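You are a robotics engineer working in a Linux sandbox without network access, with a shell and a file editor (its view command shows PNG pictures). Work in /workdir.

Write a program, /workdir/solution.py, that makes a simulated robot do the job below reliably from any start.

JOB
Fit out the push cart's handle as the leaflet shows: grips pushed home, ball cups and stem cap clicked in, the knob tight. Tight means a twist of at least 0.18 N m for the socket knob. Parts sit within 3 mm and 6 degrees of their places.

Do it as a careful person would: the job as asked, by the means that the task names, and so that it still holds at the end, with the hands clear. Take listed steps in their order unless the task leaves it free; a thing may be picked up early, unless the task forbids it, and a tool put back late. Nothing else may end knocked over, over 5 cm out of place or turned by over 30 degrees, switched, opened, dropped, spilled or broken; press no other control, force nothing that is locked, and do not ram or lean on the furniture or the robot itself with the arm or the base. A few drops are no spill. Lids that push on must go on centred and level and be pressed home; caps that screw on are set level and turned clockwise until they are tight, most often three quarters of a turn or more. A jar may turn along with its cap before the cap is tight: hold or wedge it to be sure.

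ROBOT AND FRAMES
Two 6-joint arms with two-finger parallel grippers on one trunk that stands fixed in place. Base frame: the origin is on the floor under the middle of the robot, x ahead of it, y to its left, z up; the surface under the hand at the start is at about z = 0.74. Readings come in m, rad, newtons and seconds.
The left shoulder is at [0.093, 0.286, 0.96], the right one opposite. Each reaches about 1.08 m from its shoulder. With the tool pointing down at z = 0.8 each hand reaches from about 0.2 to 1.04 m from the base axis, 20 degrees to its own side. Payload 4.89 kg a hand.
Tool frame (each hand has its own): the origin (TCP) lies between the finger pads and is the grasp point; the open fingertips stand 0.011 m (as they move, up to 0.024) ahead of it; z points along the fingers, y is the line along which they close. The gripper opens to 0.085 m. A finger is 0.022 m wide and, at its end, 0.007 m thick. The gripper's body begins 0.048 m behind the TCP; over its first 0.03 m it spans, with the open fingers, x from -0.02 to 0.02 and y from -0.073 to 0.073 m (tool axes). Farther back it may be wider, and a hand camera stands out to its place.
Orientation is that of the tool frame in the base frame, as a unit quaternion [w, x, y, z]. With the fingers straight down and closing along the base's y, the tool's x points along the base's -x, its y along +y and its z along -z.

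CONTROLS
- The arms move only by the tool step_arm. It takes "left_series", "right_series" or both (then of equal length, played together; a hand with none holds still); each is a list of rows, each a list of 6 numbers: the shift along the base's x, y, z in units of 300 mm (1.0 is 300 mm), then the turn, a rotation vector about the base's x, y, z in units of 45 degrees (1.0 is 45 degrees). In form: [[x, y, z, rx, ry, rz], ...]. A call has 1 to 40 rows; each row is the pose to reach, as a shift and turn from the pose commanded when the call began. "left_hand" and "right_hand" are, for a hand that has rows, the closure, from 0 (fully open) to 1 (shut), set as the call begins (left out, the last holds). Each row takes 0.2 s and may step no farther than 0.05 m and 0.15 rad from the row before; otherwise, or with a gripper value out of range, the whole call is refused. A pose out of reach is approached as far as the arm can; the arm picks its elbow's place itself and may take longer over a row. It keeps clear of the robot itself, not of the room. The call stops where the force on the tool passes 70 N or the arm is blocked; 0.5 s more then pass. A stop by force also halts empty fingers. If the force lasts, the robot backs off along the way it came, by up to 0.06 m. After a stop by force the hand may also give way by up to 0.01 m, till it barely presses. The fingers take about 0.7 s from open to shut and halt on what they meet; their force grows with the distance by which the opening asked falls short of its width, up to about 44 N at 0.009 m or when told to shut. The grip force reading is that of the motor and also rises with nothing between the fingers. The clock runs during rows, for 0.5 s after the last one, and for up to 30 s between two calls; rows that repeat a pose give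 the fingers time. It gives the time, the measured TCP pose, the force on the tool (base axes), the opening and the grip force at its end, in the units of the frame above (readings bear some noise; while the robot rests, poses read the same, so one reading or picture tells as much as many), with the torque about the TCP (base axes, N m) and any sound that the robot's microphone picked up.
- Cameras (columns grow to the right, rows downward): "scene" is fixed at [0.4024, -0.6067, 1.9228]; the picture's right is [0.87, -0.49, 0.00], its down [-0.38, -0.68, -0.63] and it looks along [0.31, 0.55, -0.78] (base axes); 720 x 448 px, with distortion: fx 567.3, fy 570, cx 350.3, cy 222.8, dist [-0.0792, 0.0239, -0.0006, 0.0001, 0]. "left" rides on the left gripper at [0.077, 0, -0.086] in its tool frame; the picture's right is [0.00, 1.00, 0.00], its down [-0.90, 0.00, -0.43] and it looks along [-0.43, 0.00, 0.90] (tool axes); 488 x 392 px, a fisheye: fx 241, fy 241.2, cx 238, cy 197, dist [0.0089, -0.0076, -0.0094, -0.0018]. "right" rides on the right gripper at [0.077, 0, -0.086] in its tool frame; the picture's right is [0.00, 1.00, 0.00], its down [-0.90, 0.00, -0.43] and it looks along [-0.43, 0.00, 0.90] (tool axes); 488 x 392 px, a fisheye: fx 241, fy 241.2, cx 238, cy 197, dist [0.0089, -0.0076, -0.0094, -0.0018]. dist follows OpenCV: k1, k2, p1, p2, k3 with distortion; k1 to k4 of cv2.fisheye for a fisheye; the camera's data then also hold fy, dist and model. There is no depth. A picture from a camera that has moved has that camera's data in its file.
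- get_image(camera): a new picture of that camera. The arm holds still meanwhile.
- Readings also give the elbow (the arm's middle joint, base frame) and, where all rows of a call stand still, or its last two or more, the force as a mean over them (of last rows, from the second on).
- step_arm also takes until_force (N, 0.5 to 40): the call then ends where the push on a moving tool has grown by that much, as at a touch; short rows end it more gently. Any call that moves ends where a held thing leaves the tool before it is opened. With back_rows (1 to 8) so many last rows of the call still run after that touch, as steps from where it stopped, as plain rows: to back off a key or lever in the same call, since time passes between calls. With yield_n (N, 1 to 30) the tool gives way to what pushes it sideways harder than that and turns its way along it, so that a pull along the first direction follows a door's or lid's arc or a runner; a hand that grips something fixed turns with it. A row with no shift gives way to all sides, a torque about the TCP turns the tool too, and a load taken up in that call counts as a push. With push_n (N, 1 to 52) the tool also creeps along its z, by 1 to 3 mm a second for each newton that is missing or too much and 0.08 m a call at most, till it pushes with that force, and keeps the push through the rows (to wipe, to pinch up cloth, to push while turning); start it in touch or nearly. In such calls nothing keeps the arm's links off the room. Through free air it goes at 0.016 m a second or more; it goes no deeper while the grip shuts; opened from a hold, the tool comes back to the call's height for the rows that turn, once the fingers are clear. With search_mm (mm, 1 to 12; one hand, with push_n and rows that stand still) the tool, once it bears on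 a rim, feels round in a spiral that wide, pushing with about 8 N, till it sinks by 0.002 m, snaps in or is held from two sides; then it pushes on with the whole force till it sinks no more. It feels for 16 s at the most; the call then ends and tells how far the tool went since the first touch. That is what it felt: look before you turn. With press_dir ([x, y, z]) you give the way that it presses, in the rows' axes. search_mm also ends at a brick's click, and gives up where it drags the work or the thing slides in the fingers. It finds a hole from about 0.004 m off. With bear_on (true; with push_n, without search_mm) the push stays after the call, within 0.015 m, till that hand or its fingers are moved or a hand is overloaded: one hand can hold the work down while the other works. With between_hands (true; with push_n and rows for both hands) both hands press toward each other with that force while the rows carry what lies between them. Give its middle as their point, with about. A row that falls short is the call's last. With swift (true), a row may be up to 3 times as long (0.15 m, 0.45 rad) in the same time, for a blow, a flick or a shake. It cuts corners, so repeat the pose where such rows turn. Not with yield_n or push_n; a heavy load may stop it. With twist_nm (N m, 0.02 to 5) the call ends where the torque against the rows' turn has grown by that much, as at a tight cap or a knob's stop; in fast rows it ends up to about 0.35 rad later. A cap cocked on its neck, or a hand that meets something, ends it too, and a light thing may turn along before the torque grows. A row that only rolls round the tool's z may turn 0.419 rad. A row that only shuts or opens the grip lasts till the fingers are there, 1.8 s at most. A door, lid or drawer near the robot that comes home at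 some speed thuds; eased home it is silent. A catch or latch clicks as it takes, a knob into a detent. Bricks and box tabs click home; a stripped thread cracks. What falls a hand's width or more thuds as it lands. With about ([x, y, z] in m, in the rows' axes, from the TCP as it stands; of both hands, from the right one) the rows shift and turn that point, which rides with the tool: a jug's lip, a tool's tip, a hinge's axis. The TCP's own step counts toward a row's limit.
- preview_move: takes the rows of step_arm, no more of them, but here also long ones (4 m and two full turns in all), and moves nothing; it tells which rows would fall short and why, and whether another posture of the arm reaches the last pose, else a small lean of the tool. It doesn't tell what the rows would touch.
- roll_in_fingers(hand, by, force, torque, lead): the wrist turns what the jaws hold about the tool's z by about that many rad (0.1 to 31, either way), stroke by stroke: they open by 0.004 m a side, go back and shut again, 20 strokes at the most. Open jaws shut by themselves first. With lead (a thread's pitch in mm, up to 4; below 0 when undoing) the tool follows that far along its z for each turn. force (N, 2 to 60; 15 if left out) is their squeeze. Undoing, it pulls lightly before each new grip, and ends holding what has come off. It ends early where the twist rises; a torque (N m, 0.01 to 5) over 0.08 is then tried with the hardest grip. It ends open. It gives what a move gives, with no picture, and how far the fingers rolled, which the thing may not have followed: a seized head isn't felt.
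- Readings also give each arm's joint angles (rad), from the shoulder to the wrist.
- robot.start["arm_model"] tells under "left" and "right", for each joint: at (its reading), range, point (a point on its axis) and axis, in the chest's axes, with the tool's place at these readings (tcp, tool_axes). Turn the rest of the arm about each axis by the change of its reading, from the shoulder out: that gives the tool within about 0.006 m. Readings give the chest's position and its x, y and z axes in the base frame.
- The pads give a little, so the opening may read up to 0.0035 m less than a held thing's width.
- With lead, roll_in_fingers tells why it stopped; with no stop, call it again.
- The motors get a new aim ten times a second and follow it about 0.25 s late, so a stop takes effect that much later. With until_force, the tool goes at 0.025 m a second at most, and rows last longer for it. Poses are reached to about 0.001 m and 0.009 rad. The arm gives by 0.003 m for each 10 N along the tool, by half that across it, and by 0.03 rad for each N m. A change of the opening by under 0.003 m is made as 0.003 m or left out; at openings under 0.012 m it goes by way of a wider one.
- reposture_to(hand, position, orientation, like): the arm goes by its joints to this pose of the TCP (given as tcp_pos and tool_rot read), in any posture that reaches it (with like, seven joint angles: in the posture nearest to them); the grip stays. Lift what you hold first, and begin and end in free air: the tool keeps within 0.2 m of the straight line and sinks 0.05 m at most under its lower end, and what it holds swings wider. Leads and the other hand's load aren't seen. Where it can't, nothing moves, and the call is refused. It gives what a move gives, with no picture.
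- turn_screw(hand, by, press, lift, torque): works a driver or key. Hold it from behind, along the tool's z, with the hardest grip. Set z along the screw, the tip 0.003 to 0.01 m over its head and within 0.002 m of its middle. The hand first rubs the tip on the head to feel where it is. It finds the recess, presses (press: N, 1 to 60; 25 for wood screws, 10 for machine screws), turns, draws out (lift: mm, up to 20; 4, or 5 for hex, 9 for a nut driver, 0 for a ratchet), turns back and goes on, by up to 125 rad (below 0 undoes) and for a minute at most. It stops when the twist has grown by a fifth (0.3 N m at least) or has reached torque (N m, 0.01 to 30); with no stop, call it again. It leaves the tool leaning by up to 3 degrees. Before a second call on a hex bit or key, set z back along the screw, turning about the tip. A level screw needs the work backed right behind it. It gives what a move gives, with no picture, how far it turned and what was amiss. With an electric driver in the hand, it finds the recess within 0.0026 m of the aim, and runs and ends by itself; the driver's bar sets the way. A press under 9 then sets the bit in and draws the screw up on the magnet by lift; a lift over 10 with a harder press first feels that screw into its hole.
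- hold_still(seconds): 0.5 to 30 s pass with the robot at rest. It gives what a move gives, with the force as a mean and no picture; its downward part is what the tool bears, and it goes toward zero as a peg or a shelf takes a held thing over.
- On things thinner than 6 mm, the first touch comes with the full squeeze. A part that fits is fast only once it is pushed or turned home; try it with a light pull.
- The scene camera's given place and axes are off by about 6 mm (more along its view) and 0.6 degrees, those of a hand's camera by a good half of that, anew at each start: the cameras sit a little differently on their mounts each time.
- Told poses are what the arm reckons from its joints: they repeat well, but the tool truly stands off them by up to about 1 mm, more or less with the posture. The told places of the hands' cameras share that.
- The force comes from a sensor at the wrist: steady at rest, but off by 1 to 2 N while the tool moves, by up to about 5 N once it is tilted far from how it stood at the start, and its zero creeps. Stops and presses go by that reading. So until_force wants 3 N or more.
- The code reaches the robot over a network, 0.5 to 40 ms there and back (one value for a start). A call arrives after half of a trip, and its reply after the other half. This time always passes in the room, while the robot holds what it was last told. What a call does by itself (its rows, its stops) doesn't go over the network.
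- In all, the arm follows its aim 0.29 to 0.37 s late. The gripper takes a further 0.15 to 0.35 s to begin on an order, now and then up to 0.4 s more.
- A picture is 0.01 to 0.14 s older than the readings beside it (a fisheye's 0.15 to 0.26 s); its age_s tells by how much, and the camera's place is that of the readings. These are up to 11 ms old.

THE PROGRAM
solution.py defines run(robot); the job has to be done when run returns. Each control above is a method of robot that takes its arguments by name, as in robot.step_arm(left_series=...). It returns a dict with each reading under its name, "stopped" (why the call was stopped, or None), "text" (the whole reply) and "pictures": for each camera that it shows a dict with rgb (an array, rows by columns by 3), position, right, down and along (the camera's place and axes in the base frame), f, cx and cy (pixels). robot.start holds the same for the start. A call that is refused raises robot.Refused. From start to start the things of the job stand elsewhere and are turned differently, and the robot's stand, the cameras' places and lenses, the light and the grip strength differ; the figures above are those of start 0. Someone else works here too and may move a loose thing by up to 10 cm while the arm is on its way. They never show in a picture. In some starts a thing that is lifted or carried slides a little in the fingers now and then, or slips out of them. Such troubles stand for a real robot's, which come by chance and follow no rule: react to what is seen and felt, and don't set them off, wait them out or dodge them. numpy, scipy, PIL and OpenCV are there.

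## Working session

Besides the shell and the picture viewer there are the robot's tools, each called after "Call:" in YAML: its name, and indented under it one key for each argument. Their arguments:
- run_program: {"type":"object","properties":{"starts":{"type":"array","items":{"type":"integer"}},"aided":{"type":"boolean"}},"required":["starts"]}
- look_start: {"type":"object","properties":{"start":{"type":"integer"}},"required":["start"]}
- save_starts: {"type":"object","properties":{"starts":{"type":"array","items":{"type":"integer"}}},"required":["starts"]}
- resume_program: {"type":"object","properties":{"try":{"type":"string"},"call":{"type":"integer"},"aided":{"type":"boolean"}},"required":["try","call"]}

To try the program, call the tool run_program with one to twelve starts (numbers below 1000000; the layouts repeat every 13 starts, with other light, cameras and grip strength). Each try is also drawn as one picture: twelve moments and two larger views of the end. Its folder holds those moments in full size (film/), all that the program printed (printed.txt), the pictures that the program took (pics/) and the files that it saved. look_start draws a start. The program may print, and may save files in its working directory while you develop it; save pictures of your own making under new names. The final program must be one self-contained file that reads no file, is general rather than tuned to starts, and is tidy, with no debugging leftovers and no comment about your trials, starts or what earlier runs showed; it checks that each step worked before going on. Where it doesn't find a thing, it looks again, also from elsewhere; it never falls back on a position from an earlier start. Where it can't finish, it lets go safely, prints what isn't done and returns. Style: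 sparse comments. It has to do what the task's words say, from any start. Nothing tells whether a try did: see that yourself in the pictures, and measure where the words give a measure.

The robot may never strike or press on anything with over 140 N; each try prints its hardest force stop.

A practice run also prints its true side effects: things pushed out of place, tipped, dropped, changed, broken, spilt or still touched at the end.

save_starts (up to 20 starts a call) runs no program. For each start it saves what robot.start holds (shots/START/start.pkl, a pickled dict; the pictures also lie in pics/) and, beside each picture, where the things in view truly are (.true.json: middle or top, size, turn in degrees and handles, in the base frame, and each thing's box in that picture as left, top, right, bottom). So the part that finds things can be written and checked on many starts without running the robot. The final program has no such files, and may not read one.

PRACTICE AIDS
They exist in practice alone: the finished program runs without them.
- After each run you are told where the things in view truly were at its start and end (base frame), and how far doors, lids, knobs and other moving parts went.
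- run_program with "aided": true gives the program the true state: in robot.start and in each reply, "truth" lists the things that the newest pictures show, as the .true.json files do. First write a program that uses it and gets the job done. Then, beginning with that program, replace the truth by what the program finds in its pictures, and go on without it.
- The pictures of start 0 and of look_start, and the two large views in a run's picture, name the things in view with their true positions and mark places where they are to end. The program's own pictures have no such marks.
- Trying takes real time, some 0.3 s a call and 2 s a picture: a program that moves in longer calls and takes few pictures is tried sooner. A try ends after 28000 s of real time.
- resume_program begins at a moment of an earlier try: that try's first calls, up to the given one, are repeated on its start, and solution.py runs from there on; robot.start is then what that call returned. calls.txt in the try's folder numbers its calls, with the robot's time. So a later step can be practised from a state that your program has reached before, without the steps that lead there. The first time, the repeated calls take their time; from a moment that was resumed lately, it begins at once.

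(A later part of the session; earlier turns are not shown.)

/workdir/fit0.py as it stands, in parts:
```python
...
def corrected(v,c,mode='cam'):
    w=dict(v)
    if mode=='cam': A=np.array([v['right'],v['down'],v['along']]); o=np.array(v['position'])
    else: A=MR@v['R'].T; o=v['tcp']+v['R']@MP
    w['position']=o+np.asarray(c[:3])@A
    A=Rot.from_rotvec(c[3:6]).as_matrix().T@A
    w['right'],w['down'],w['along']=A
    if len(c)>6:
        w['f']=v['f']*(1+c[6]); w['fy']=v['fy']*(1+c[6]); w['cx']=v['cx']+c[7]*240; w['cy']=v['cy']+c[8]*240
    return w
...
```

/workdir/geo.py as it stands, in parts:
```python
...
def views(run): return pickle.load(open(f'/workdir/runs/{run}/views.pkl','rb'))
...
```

View /workdir/v/a.png

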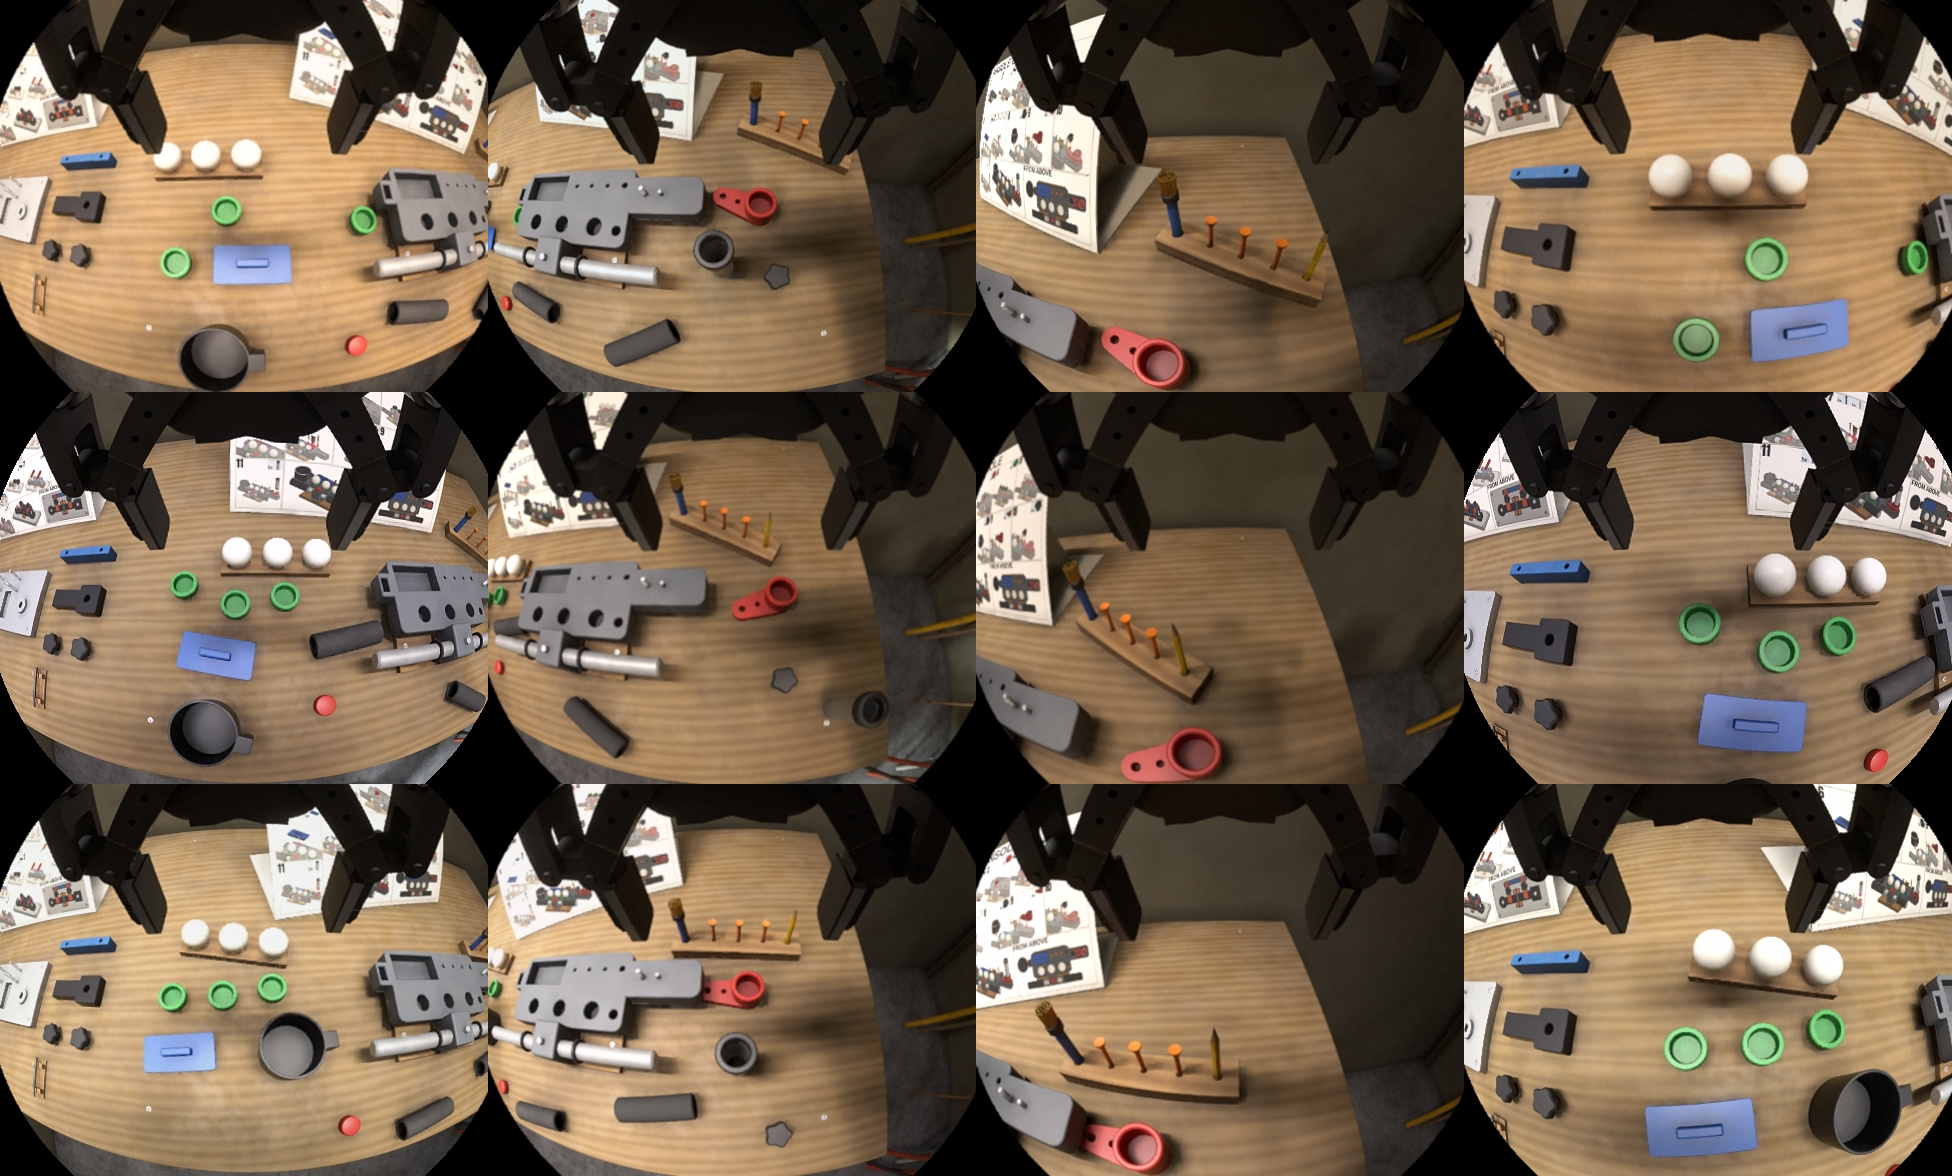

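```bash
cd /workdir; cat > p1_geometry.py <<'E'
"""Fits out the push cart's handle console, step by step as its leaflet shows."""
import itertools

import cv2
import numpy as np
from scipy.ndimage import gaussian_filter1d, map_coordinates, maximum_filter
from scipy.optimize import least_squares
from scipy.spatial import ConvexHull
from scipy.spatial.transform import Rotation

MM = 0.001
DEG = np.pi / 180
UP = np.array([0.0, 0.0, 1.0])
inv = np.linalg.inv
norm = np.linalg.norm


# ---------------------------------------------------------------- geometry

def turn(vector):
    return Rotation.from_rotvec(vector).as_matrix()


def frame(at=(0, 0, 0), axes=None, yaw=0.0):
    pose = np.eye(4)
    pose[:3, :3] = turn(yaw * UP) if axes is None else axes
    pose[:3, 3] = at
    return pose


def carry(pose, points):
    return np.asarray(points) @ pose[:3, :3].T + pose[:3, 3]


def shifted(pose, shift):
    return frame(pose[:3, 3] + shift, pose[:3, :3])


def nudged(pose, step):
    """The pose shifted by step[:3] and turned about its own origin by step[3:]."""
    return frame(pose[:3, 3] + step[:3], turn(step[3:]) @ pose[:3, :3])


def yaw_of(pose):
    return np.arctan2(pose[1, 0], pose[0, 0])


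def wrap(angle, period=2 * np.pi):
    return (angle + period / 2) % period - period / 2


def unit(vector):
    return vector / (norm(vector, axis=-1, keepdims=True) + 1e-12)


def heading(angle):
    return np.array([np.cos(angle), np.sin(angle), 0.0])


def circle(radius, z, x=0, y=0, count=40):
    angle = np.arange(count) * 2 * np.pi / count
    return np.c_[x + radius * np.cos(angle), y + radius * np.sin(angle), np.full(count, z)]


def oblong(x0, x1, y0, y1, z, corner=0):
    if not corner:
        return np.array([[x1, y1, z], [x0, y1, z], [x0, y0, z], [x1, y0, z]], float)
    centres = oblong(x0 + corner, x1 - corner, y0 + corner, y1 - corner, z)
    return np.array([centre + corner * heading((k + j / 4) * np.pi / 2)
                     for k, centre in enumerate(centres) for j in range(5)])


def lathe(*profile, x=0, y=0):
    return np.vstack([circle(radius, z, x, y) for radius, z in profile])


def rod(radius, z0, z1, bevel=0.0, x=0, y=0):
    if not bevel:
        return lathe((radius, z0), (radius, z1), x=x, y=y)
    return lathe((radius - bevel, z0), (radius, z0 + bevel), (radius, z1 - bevel),
                 (radius - bevel, z1), x=x, y=y)


def slab(x0, x1, y0, y1, z0, z1, corner=0, bevel=0.0):
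    layers = [(bevel, z0), (0, z0 + bevel), (0, z1 - bevel), (bevel, z1)] if bevel else [(0, z0), (0, z1)]
    return np.vstack([oblong(x0 + d, x1 - d, y0 + d, y1 - d, z, max(corner - d, 0.1) if corner else 0)
                      for d, z in layers])


def sphere(radius, count=900):
    z = (np.arange(count) + 0.5) / count * 2 - 1
    angle = np.arange(count) * np.pi * (3 - np.sqrt(5))
    return radius * np.c_[np.sqrt(1 - z * z) * np.cos(angle), np.sqrt(1 - z * z) * np.sin(angle), z]


class Shape:
    """Convex pieces and flat closed rims (anticlockwise, seen from outside), given in mm."""

    def __init__(self, pieces, rims=(), colour=None):
        loops = [np.asarray(points, float) * MM for points in list(pieces) + list(rims)]
        ends = np.cumsum([len(points) for points in loops])
        spans = [np.arange(end - len(points), end) for end, points in zip(ends, loops)]
        self.points = np.vstack(loops)
        self.pieces, self.rims = spans[:len(pieces)], spans[len(pieces):]
        self.colour = colour
        self.planes = [self._faces(points) for points in loops[:len(pieces)]]
        self.boxes = [(points.min(0), points.max(0)) for points in loops[:len(pieces)]]
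        self.middle = (self.points.min(0) + self.points.max(0)) / 2
        self.radius = norm(self.points - self.middle, axis=1).max()

    @staticmethod
    def _faces(points):
        normals = ConvexHull(points).equations[:, :3]
        normals = normals[np.unique(np.round(normals * 3), axis=0, return_index=True)[1]]
        normals = np.vstack([normals, np.eye(3), -np.eye(3)])
        return np.c_[normals, -(points @ normals.T).max(0)]

    def gap(self, pose, points, limit=0.03):
        """The least distance of the points from the shape, at most limit; below 0 inside."""
        local = (points - pose[:3, 3]) @ pose[:3, :3]
        local = local[norm(local - self.middle, axis=1) < self.radius + limit]
        least = limit
        for planes, (low, high) in zip(self.planes, self.boxes):
            near = local[((local > low - limit) & (local < high + limit)).all(1)]
            if len(near):
                least = min(least, (near @ planes[:, :3].T + planes[:, 3]).max(1).min())
        return least

    def pierced(self, pose, eye, points, reach=1.0, skip=None):
        """Which sight lines from the eye, up to reach times as far as the points, pass through the shape."""
        start = (eye - pose[:3, 3]) @ pose[:3, :3]
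        rays = (points - eye) @ pose[:3, :3]
        hit = np.zeros(len(points), bool)
        if not (norm(np.cross(unit(rays), self.middle - start), axis=1) < self.radius).any():
            return hit
        for index, planes in enumerate(self.planes):
            height = planes[:, :3] @ start + planes[:, 3]
            slope = rays @ planes[:, :3].T + 1e-12
            cut = -height / slope
            enter = np.where(slope < 0, cut, 0).max(1)
            leave = np.where(slope > 0, cut, np.inf).min(1)
            hit |= (enter < np.minimum(leave, reach)) & (True if skip is None else skip != index)
        return hit

E
cat > p3_vision.py <<'E'

# ---------------------------------------------------------------- vision

_TILT = np.arcsin(0.4301)
MOUNT = frame([0.0767, 0, -0.0862], np.array([[0, -np.cos(_TILT), -np.sin(_TILT)], [1, 0, 0],
                                              [0, -np.sin(_TILT), np.cos(_TILT)]]))
WOOD_TINT = np.array([0.17, -0.28])


def ramp(value, low, high):
    return np.clip((value - low) / (high - low), 0, 1)


class Eye:
    """What is learnt about a hand's camera: how it sits on its mount, and its colour cast."""

    def __init__(self):
        self.seat = np.zeros(6)
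        self.cast = None


class View:
    def __init__(self, picture, eye, opening):
        self.eye, self.opening = eye, opening
        self.rgb = np.asarray(picture["rgb"], np.float32)
        self.focal = np.array([picture["f"], picture.get("fy", picture["f"])])
        self.centre = np.array([picture["cx"], picture["cy"]])
        self.lens = np.asarray(picture["dist"], float)
        axes = np.array([picture["right"], picture["down"], picture["along"]], float).T
        self.told = frame(picture["position"], Rotation.from_matrix(axes).as_matrix())
        self.tool = self.told @ inv(MOUNT)
        level = np.log(cv2.GaussianBlur(self.rgb, (0, 0), 0.7) + 6)
        self.light = level[..., 1]
        self.tint = level[..., [0, 2]] - level[..., 1:2]
        self.fingers = finger_shape(opening)
        self._maps, self._open = {}, None

    def camera(self, seat=None):
        return self.told @ nudged(np.eye(4), self.eye.seat if seat is None else seat)

    def project(self, points, camera=None):
        camera = self.camera() if camera is None else camera
        local = (np.asarray(points) - camera[:3, 3]) @ camera[:3, :3]
        off = np.hypot(local[..., 0], local[..., 1]) + 1e-12
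        angle = np.arctan2(off, local[..., 2])
        square = np.minimum(angle, 1.25) ** 2
        k = self.lens
        bent = angle * (1 + square * (k[0] + square * (k[1] + square * (k[2] + square * k[3]))))
        return local[..., :2] * (bent / off)[..., None] * self.focal + self.centre

    def sample(self, image, pixels, order=1):
        return map_coordinates(image, [pixels[..., 1], pixels[..., 0]], order=order, mode="nearest")

    def framed(self, pixels, margin=5):
        height, width = self.light.shape
        return ((pixels > margin) & (pixels < np.array([width, height]) - 1 - margin)).all(-1) \
            & (norm((pixels - self.centre) / self.focal, axis=-1) < 1.02)

    def open_sight(self):
        """1 where the picture shows the room, 0 where it shows the gripper or nothing."""
        if self._open is None:
            mask = np.zeros(self.light.shape, np.uint8)
            pixels = self.project(carry(self.tool, self.fingers.points))
            for piece in self.fingers.pieces:
                cv2.fillConvexPoly(mask, cv2.convexHull(pixels[piece].round().astype(np.int32)), 1)
            grid = np.dstack(np.meshgrid(np.arange(mask.shape[1]), np.arange(mask.shape[0])))
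            self._open = (self.framed(grid, 1) & (cv2.dilate(mask, np.ones((7, 7))) == 0)).astype(np.float32)
        return self._open

    def learn_cast(self):
        seen = (self.open_sight() > 0) & (self.light > np.percentile(self.light, 50))
        tint = self.tint[seen]
        tint = tint[(tint[:, 0] - tint[:, 1] > 0.28) & (tint[:, 0] > 0)]
        self.eye.cast = np.median(tint, 0) - WOOD_TINT

    def likeness(self, colour):
        """How much each pixel has a part's colour, from 0 to 1."""
        if colour not in self._maps:
            red, blue = np.moveaxis(self.tint - self.eye.cast, -1, 0)
            neutral = ramp(red - blue, 0.33, 0.15) * ramp(red - blue, -0.4, -0.25) * ramp(abs(red + blue), 0.5, 0.3)
            if colour == "grey":
                found = neutral
            elif colour == "white":
                wood = np.median(self.light[(abs(red - blue - 0.45) < 0.12) & (self.light > 3.5)])
                found = ramp(red - blue, 0.40, 0.25) * ramp(abs(red + blue), 0.5, 0.3) \
                    * ramp(self.light - wood, -0.1, 0.3)
            elif colour == "red":
                found = ramp(red, 0.22, 0.45) * ramp(red + 1.3 * blue, 0.0, 0.2)
            elif colour == "green":
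                found = ramp(-red, 0.0, 0.22) * ramp(-blue, 0.03, 0.2)
            elif colour == "blue":
                found = ramp(blue - red, 0.1, 0.45)
            elif colour == "orange":
                found = ramp(red - blue, 0.65, 1.0) * ramp(red, 0.22, 0.36) * ramp(-blue, 0.25, 0.4)
            else:
                found = ramp(-blue, 0.45, 0.8) * ramp(red + 0.3 * blue, 0.2, 0.08)
            self._maps[colour] = found.astype(np.float32)
        return self._maps[colour]

    def bench_map(self, image, z, cell, low, high):
        """The image as seen from straight above, laid on the level plane z; rows run along x."""
        x, y = np.meshgrid(np.arange(low[0], high[0], cell), np.arange(low[1], high[1], cell), indexing="ij")
        pixels = self.project(np.dstack([x, y, np.full_like(x, z)])).astype(np.float32)
        return cv2.remap(image, pixels[..., 0], pixels[..., 1], cv2.INTER_LINEAR)


class Outline:
    """Points on the edges that a posed shape should show in a view, and the edge strength across each."""

    STEP = 0.25

    def __init__(self, view, shape, pose, blockers=(), spacing=2.5, rims_only=False):
        self.view, self.shape = view, shape
        eye = view.camera()[:3, 3]
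        world = carry(pose, shape.points)
        loops = [] if rims_only else [(self._hull(world, piece, eye), k) for k, piece in enumerate(shape.pieces)]
        for rim in shape.rims:
            spokes = world[rim] - world[rim].mean(0)
            facing = unit(np.cross(spokes, np.roll(spokes, -1, 0)).sum(0))
            if facing @ unit(eye - world[rim].mean(0)) > 0.15:
                loops.append((rim, -1))
        pixels = view.project(world)
        columns = [self._walk(loop, pixels, spacing, owner) for loop, owner in loops]
        first, second, share, sense, owner = np.hstack([np.zeros((5, 0))] + columns)
        self.first, self.second, self.share = first.astype(int), second.astype(int), share[:, None]
        self.total = len(share)
        points = self.points(world)
        self.pixels = view.project(points)
        along = unit(view.project(points + 1e-3 * (world[self.second] - world[self.first])) - self.pixels)
        self.normals = sense[:, None] * np.c_[along[:, 1], -along[:, 0]]
        self.outer = owner >= 0
        short = 1 - 2 * MM / norm(points - eye, axis=1)
        keep = ~shape.pierced(pose, eye, points, np.where(self.outer, np.inf, short), owner)
        self.total = keep.sum()
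        keep &= view.framed(self.pixels)
        for other, place in list(blockers) + [(view.fingers, view.tool)]:
            keep &= ~other.pierced(place, eye, points, short)
        for name in ("first", "second", "share", "pixels", "normals", "outer"):
            setattr(self, name, getattr(self, name)[keep])

    @staticmethod
    def _hull(world, piece, eye):
        rays = world[piece] - eye
        ahead = unit(rays.mean(0))
        side = unit(np.cross(ahead, [0.6, 0.7, 0.1]))
        flat = rays @ np.c_[side, np.cross(ahead, side)] / np.maximum(rays @ ahead, 1e-3)[:, None]
        return piece[cv2.convexHull(flat.astype(np.float32), returnPoints=False)[:, 0]]

    @staticmethod
    def _walk(loop, pixels, spacing, owner):
        after = np.roll(loop, -1)
        a, b = pixels[loop], pixels[after]
        marks = np.r_[0, np.cumsum(norm(b - a, axis=1) + 1e-9)]
        count = int(np.clip(marks[-1] / spacing, 8, 200))
        place = np.interp((np.arange(count) + 0.5) / count * marks[-1], marks, np.arange(len(marks)))
        edge = place.astype(int)
        sense = np.sign((a[:, 0] * b[:, 1] - a[:, 1] * b[:, 0]).sum())
        return np.array([loop[edge], after[edge], place - edge, np.full(count, sense), np.full(count, owner)])

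    def points(self, world):
        return world[self.first] * (1 - self.share) + world[self.second] * self.share

    def offsets(self, world, camera=None):
        return ((self.view.project(self.points(world), camera) - self.pixels) * self.normals).sum(1)

    def scan(self, reach):
        self.span = np.arange(-reach - 3, reach + 3.01, self.STEP)
        line = self.pixels[:, None] + self.span[None, :, None] * self.normals[:, None]
        side = 0.7 * self.normals[:, None, ::-1] * [1, -1]
        profile = np.dstack([sum(self.view.sample(self.view.rgb[..., c], line + k * side) for k in (-1, 0, 1)) / 3
                             for c in range(3)])
        self.slope = norm(gaussian_filter1d(profile, 2.6, axis=1, order=1), axis=2) / self.STEP
        contrast = self.slope / (gaussian_filter1d(profile.mean(2), 6, axis=1) + 25)
        self.strength = contrast / (contrast + 0.12)
        self.merit = self.strength - 0.7 * gaussian_filter1d(self.strength, 8, axis=1)
        if self.shape.colour:
            like = self.view.sample(self.view.likeness(self.shape.colour), line)
            fall = -gaussian_filter1d(like, 5, axis=1, order=1) / self.STEP
            self.merit = self.merit + self.outer[:, None] * np.clip(fall, -0.1, 0.3)
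        return self

    def merit_at(self, offsets):
        column = np.clip(np.round((offsets - self.span[0]) / self.STEP).astype(int), 0, len(self.span) - 1)
        return self.merit[np.arange(len(self.pixels)), column].sum(-1)

    def snap(self, around, window):
        """The nearest clear edge to each point: its offset, and a weight that is 0 where there is none."""
        slope, rows = self.slope, np.arange(len(self.pixels))
        peak = np.zeros(slope.shape, bool)
        peak[:, 1:-1] = (slope[:, 1:-1] >= slope[:, :-2]) & (slope[:, 1:-1] > slope[:, 2:])
        away = (self.span - around[:, None]) / window
        worth = peak * self.strength * np.exp(-away ** 2) * (abs(away) < 1) * (self.strength > 0.2)
        best = np.clip(worth.argmax(1), 1, slope.shape[1] - 2)
        left, top, right = slope[rows, best - 1], slope[rows, best], slope[rows, best + 1]
        fine = np.clip((left - right) / (2 * (left - 2 * top + right) - 1e-9), -1, 1)
        return self.span[best] + fine * self.STEP, (worth[rows, best] > 0) * self.strength[rows, best]


def fit_pose(views, shape, pose, freedom, sweep=(), blockers=(), held=False):
    """Fits a pose to the views' edges. freedom lists steps (shift, turn) of one standard deviation each;
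    sweep gives, for the first few, how many of them to search to either side. A held thing's pose and
    steps are in the tool's frame. Returns the pose and the share of the visible outline that was found."""
    freedom = np.array(freedom, float)
    amount = np.zeros(len(freedom))

    def placed(view, x):
        moved = nudged(pose, x @ freedom)
        return view.tool @ moved if held else moved

    def offsets(lines, x):
        return [line.offsets(carry(placed(line.view, x), shape.points)) for line in lines]

    support = 0.0
    for width, window in ((np.array(sweep, float), 2.0), (np.array(sweep, float) / 5, 1.5), (np.zeros(0), 1.2)):
        lines = [Outline(view, shape, placed(view, amount), blockers) for view in views]
        lines = [line for line in lines if len(line.pixels) > 5]
        if sum(len(line.pixels) for line in lines) < 0.2 * sum(line.total for line in lines) or not lines:
            return pose, 0.0
        rates = [np.array(column).T * 10 for column in
                 zip(*[offsets(lines, amount + 0.1 * step) for step in np.eye(len(freedom))])]
        extent = np.array([max(np.percentile(abs(rate[:, k]), 90) for rate in rates) for k in range(len(width))]) * width
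        for line in lines:
            line.scan(min(np.ceil(norm(extent)), 40) + 2)
        jump = np.zeros(len(freedom))
        if len(width):
            most = int(12000 ** (1 / len(width)) / 2)
            grid = np.array(list(itertools.product(*[np.linspace(-w, w, 2 * int(np.clip(e / 0.7, 1, most)) + 1)
                                                     for w, e in zip(width, extent)])))
            merit = sum(line.merit_at(grid @ rate[:, :len(width)].T) for line, rate in zip(lines, rates))
            jump[:len(width)] = grid[merit.argmax()]
        marks = [line.snap(rate @ jump, window) for line, rate in zip(lines, rates)]
        target, weight = (np.concatenate(column) for column in zip(*marks))
        rate = np.vstack(rates)
        loose = np.r_[1 / np.maximum(np.array(sweep, float), 1), np.ones(len(freedom) - len(sweep))]
        for _ in range(6):
            trust = weight / (1 + ((rate @ jump - target) / 0.6) ** 2)
            jump = np.linalg.solve(rate.T @ (trust[:, None] * rate) + np.diag(loose ** 2),
                                   rate.T @ (trust * target) - loose ** 2 * amount)
        amount = amount + jump
        support = np.mean((weight > 0) & (abs(rate @ jump - target) < 0.8))
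    return nudged(pose, amount @ freedom), support


def steps(**sizes):
    """Steps for fit_pose by axis name: x, y, z in mm and rx, ry, rz in degrees."""
    names = ["x", "y", "z", "rx", "ry", "rz"]
    return [np.eye(6)[names.index(name)] * size * (DEG if name[0] == "r" else MM) for name, size in sizes.items()]

E
cat > p2_models.py <<'E'

# ---------------------------------------------------------------- the gripper

def finger_joints(opening):
    """In mm, in the tool's y and z: the pad's face and tip, and the joints of one finger's links."""
    face = opening / MM / 2
    knuckle = np.array([face + 7.5, -77.5 + np.sqrt(57.5 ** 2 - (face - 5.7) ** 2)])
    swing = np.arcsin(37 / 57.5) - np.arcsin((face - 5.7) / 57.5)
    crank = np.array([30.6, -83.5]) + 31.8 * np.array([np.cos(swing - 0.13), np.sin(swing - 0.13)])
    return face, knuckle[1] + 44.5, knuckle, knuckle + [18, -6.5], crank


def finger_shape(opening):
    face, tip, knuckle, heel, crank = finger_joints(opening)

    def link(half_width, *joints):
        return np.array([[x, y + 6.5 * np.cos(a), z + 6.5 * np.sin(a)] for x in (-half_width, half_width)
                         for y, z in joints for a in np.arange(8) * np.pi / 4])

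    side = [slab(-11, 11, face, face + 7.5, tip - 37.5, tip),
            slab(-7.5, 7.5, face + 7, face + 14, tip - 42, tip - 10),
            link(13.5, knuckle, heel), link(19.5, (13.2, -77.5), knuckle), link(13.5, heel, crank),
            link(13.5, crank, (30.6, -83.5))]
    return Shape(side + [points * [1, -1, 1] for points in side] + [slab(-37, 37, -37, 37, -150, -65, 25)])

E
cat > dev.py <<'E'
import pickle,json,sys,time
for f in ('p1_geometry','p2_models','p3_vision'): exec(compile(open(f'/workdir/{f}.py').read(),f,'exec'))
np.set_printoptions(precision=4,suppress=True,linewidth=190)
def load(run,eyes=None):
    eyes=eyes or {'left':Eye(),'right':Eye()}
    out=[]
    for p in pickle.load(open(f'/workdir/runs/{run}/views.pkl','rb')):
        if p['cam']=='scene': out.append(None); continue
        v=View(p,eyes[p['cam']],p.get('w',0.0852)); v.p=p; v.hand=p['cam']; v.tag=p['tag']; out.append(v)
    return out,eyes
def draw(v,items=(),box=None,k=3,gam=0.6,flip=True,pad=25,size=None):
    im=cv2.resize(np.ascontiguousarray(v.rgb[:,:,::-1]),None,fx=k,fy=k,interpolation=cv2.INTER_CUBIC)
    im=(255*(np.clip(im,0,255)/255)**gam).astype(np.uint8); allp=[]
    for shape,pose in items:
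        L=Outline(v,shape,pose,spacing=max(1.5,7/k)); allp.append(L.pixels)
        for q,o in zip(L.pixels,L.outer):
            q=((q+.5)*k-.5).round().astype(int); im[q[1]:q[1]+2,q[0]:q[0]+2]=(255,0,255) if o else (0,255,255)
    if size is not None:
        c=np.vstack(allp); c=(c.min(0)+c.max(0))/2 if len(c) else np.array([244,196]); c=np.clip(c,np.array(size)/2,[488,392]-np.array(size)/2); a=(c-np.array(size)/2).astype(int); box=(*a,*(a+size))
    if box is not None: im=im[int(box[1]*k):int(box[1]*k)+int((box[3]-box[1])*k),int(box[0]*k):int(box[0]*k)+int((box[2]-box[0])*k)]
    return np.ascontiguousarray(im[::-1,::-1]) if flip else im
def sheet(ims,n,name='v/a.png'):
    H=max(i.shape[0] for i in ims); W=max(i.shape[1] for i in ims)
    ims=[np.pad(i,((0,H-i.shape[0]),(0,W-i.shape[1]),(0,0))) for i in ims]
    ims+=[ims[0]*0]*(-len(ims)%n)
    cv2.imwrite('/workdir/'+name,np.vstack([np.hstack(ims[i:i+n]) for i in range(0,len(ims),n)]))
def fitdims(groups,make,d0,windows=(4,3,2,1.5,1.2),prior=1.0):
    """groups: list of (views,pose,freedom,held); make(**dims)->(pieces,rims)"""
    names=list(d0); x0=np.r_[[d0[k] for k in names],np.zeros(sum(len(g[2]) for g in groups))]; x=x0.copy(); nd=len(names)
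    def poses(x):
        o=nd; P=[]
        for g in groups:
            n=len(g[2]); P.append(nudged(g[1],x[o:o+n]@np.array(g[2]).reshape(n,6))); o+=n
        return P
    def pts(x):
        a,b=make(**dict(zip(names,x[:nd]))); return np.vstack(list(a)+list(b))*MM
    for w in windows:
        sh=Shape(*make(**dict(zip(names,x[:nd])))); L=[]
        for gi,(g,P) in enumerate(zip(groups,poses(x))):
            for v in g[0]:
                l=Outline(v,sh,v.tool@P if g[3] else P)
                if len(l.pixels)>3: l.scan(np.ceil(w)); L.append((gi,l,*l.snap(np.zeros(len(l.pixels)),w)))
        def res(x):
            p=pts(x); P=poses(x)
            return np.r_[np.concatenate([(l.offsets(carry(l.view.tool@P[gi] if groups[gi][3] else P[gi],p))-t)*np.sqrt(wt) for gi,l,t,wt in L]),(x-x0)*prior*0.3]
        x=least_squares(res,x,loss='soft_l1',f_scale=max(.3,w/5),diff_step=None,max_nfev=8,x_scale=1.0).x
    r=res(x); print({k:round(float(a),2) for k,a in zip(names,x)},'med',np.median(abs(r[r!=0])).round(2))
    return Shape(*make(**dict(zip(names,x[:nd])))),poses(x)
E
cat > t1.py <<'E'
from dev import *
V,E=load('003_start0'); x=pickle.load(open('cal_cam.pkl','rb'))
E['left'].seat=x[4:10]; E['right'].seat=x[10:16]
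def make(a0,a1,b0,b1,cr,bev,zb,aa0,aa1,ab,ta0,ta1,tb,sa0,sa1,sb,sz,ba,bz,br,bl,cb0,cb1,crr,pr,pz,ua,ub,uz,ur,vb,vz,vr):
    def bar(p): return p[:,[0,2,1]]+[ba,0,bz]
    pieces=[slab(a0,a1,b0,b1,zb,0,cr,bev),slab(aa0,aa1,ab,-90,zb,0,cr,bev),slab(ta0,ta1,100,tb,zb,0,3,1),slab(sa0,sa1,-sb,sb,-40,sz,4,bev),
      bar(rod(br,-bl,bl,1.5)),bar(rod(crr,cb0,cb1)),bar(rod(crr,-cb1,-cb0))]
    rims=[circle(pr,pz,ba),circle(ur,uz,ua,ub),circle(vr,vz,ua,vb),circle(12.4,0),circle(12.4,0,0,60),circle(12.4,0,0,-60),oblong(35.3,78,9.7,100.3,0),circle(6.4,0,-4,-96),circle(4,0,60,-96)]
    return pieces,rims
d0=dict(a0=-26,a1=86,b0=-110,b1=110,cr=10,bev=1.5,zb=-26,aa0=22,aa1=72,ab=-205,ta0=30,ta1=62,tb=132,sa0=-78,sa1=-28,sb=22,sz=16,ba=-55,bz=-2,br=11,bl=148,cb0=45,cb1=49,crr=16,pr=4.5,pz=25,ua=46,ub=-132,uz=17,ur=3.5,vb=-152,vz=8,vr=2.5)
P=frame(x[:3],yaw=x[3])
if len(sys.argv)>1:
    sh,Ps=fitdims([([V[i] for i in (5,6,7,8,9,10,11,12,13,18,19,20,21,22,23,24)],P,steps(x=1,y=1,rz=.3),False)],make,d0,(7,5,4,3,2,1.5,1.2)); P=Ps[0]
else: sh=Shape(*make(**d0))
sheet([draw(V[i],[(sh,P)],k=2,box=(0,0,488,300)) for i in (7,18,19,23)],2)
E
python3 t1.py fit
```

```text
{'a0': -25.45, 'a1': 84.96, 'b0': -108.96, 'b1': 108.38, 'cr': 10.5, 'bev': -0.63, 'zb': -25.73, 'aa0': 20.38, 'aa1': 71.18, 'ab': -206.32, 'ta0': 28.46, 'ta1': 63.77, 'tb': 129.58, 'sa0': -77.23, 'sa1': -25.95, 'sb': 20.88, 'sz': 17.19, 'ba': -55.91, 'bz': 1.83, 'br': 10.96, 'bl': 148.99, 'cb0': 47.52, 'cb1': 52.07, 'crr': 14.99, 'pr': 4.31, 'pz': 21.2, 'ua': 46.62, 'ub': -130.72, 'uz': 17.32, 'ur': 3.85, 'vb': -153.88, 'vz': 6.6, 'vr': 0.05} med 0.34
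```

View /workdir/v/a.png

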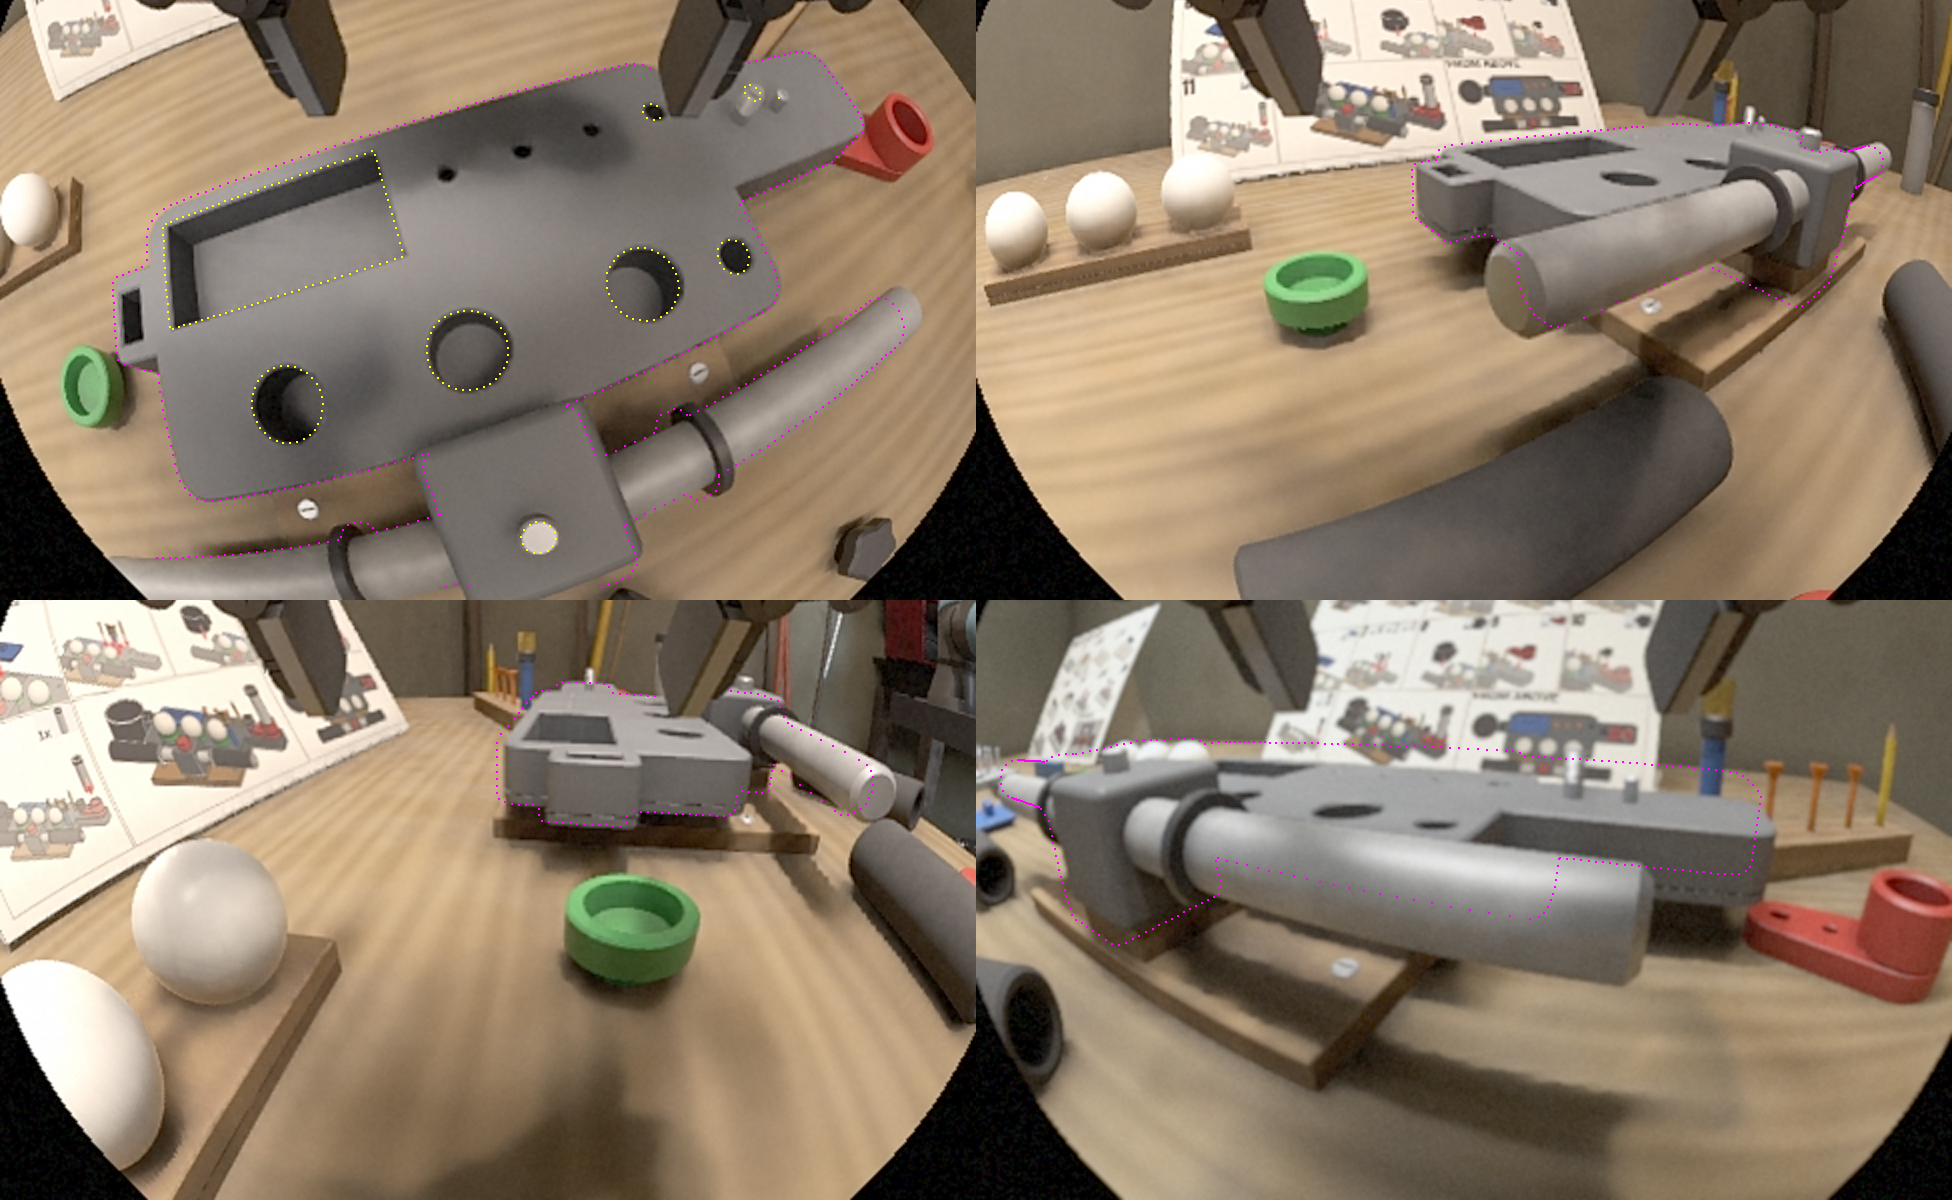

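```bash
cd /workdir; python3 - <<'E'
import re
s=open('t1.py').read()
s=s[:s.index('d0=dict')]+'''
d0=dict(a0=-26,a1=85,b0=-110,b1=110,cr=10,bev=1.0,zb=-30,aa0=20,aa1=72,ab=-208,ta0=28,ta1=64,tb=131,sa0=-77,sa1=-26,sb=21,sz=17,ba=-56,bz=1,br=11,bl=156,cb0=50,cb1=54,crr=16,pr=4.5,pz=23,ua=46,ub=-131,uz=17,ur=3.8,vb=-151,vz=8,vr=2.8)
P=frame(x[:3],yaw=x[3])
sh,Ps=fitdims([([V[i] for i in (5,6,7,8,9,10,11,12,13,18,19)],P,steps(x=1,y=1,rz=.3),False)],make,d0,(4,3,2,1.5,1.2)); P=Ps[0]
for i in (20,21,22,23,24):
    Q,s=fit_pose([V[i]],sh,P,steps(x=1,y=1,z=1,rx=.3,ry=.3,rz=.3),(8,8,8)); print(i,(Q-P)[:3,3]*1e3,Rotation.from_matrix(Q[:3,:3]@P[:3,:3].T).as_rotvec(),s)
sheet([draw(V[i],[(sh,P)],k=2,box=(0,60,488,260)) for i in (18,11,20,24)],2)
'''
open('t1.py','w').write(s)
E
python3 t1.py
```

```text
{'a0': -25.45, 'a1': 84.9, 'b0': -110.0, 'b1': 108.92, 'cr': 11.58, 'bev': -0.67, 'zb': -31.34, 'aa0': 20.46, 'aa1': 71.07, 'ab': -206.83, 'ta0': 29.13, 'ta1': 63.87, 'tb': 130.76, 'sa0': -76.04, 'sa1': -26.17, 'sb': 21.64, 'sz': 19.61, 'ba': -55.96, 'bz': 2.22, 'br': 10.95, 'bl': 158.32, 'cb0': 52.27, 'cb1': 56.13, 'crr': 15.7, 'pr': 4.34, 'pz': 20.89, 'ua': 46.06, 'ub': -129.98, 'uz': 17.32, 'ur': 4.33, 'vb': -150.09, 'vz': 6.15, 'vr': 3.5} med 0.36
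20 [-6.2089 -8.1637 -3.353 ] [ 0.0046 -0.0012 -0.0012] 0.6335504885993485
21 [-6.418  -7.8177 -5.0987] [ 0.0033 -0.0012 -0.0053] 0.7733333333333333
22 [-9.7956 -5.7952 -3.4774] [ 0.0042  0.0004 -0.0036] 0.6978851963746223
23 [-7.7064 -1.0385 -9.675 ] [-0.0017  0.0017 -0.0009] 0.518840579710145
24 [ 4.829  -5.3808 -7.1678] [-0.0046  0.0022 -0.0043] 0.48825065274151436
```

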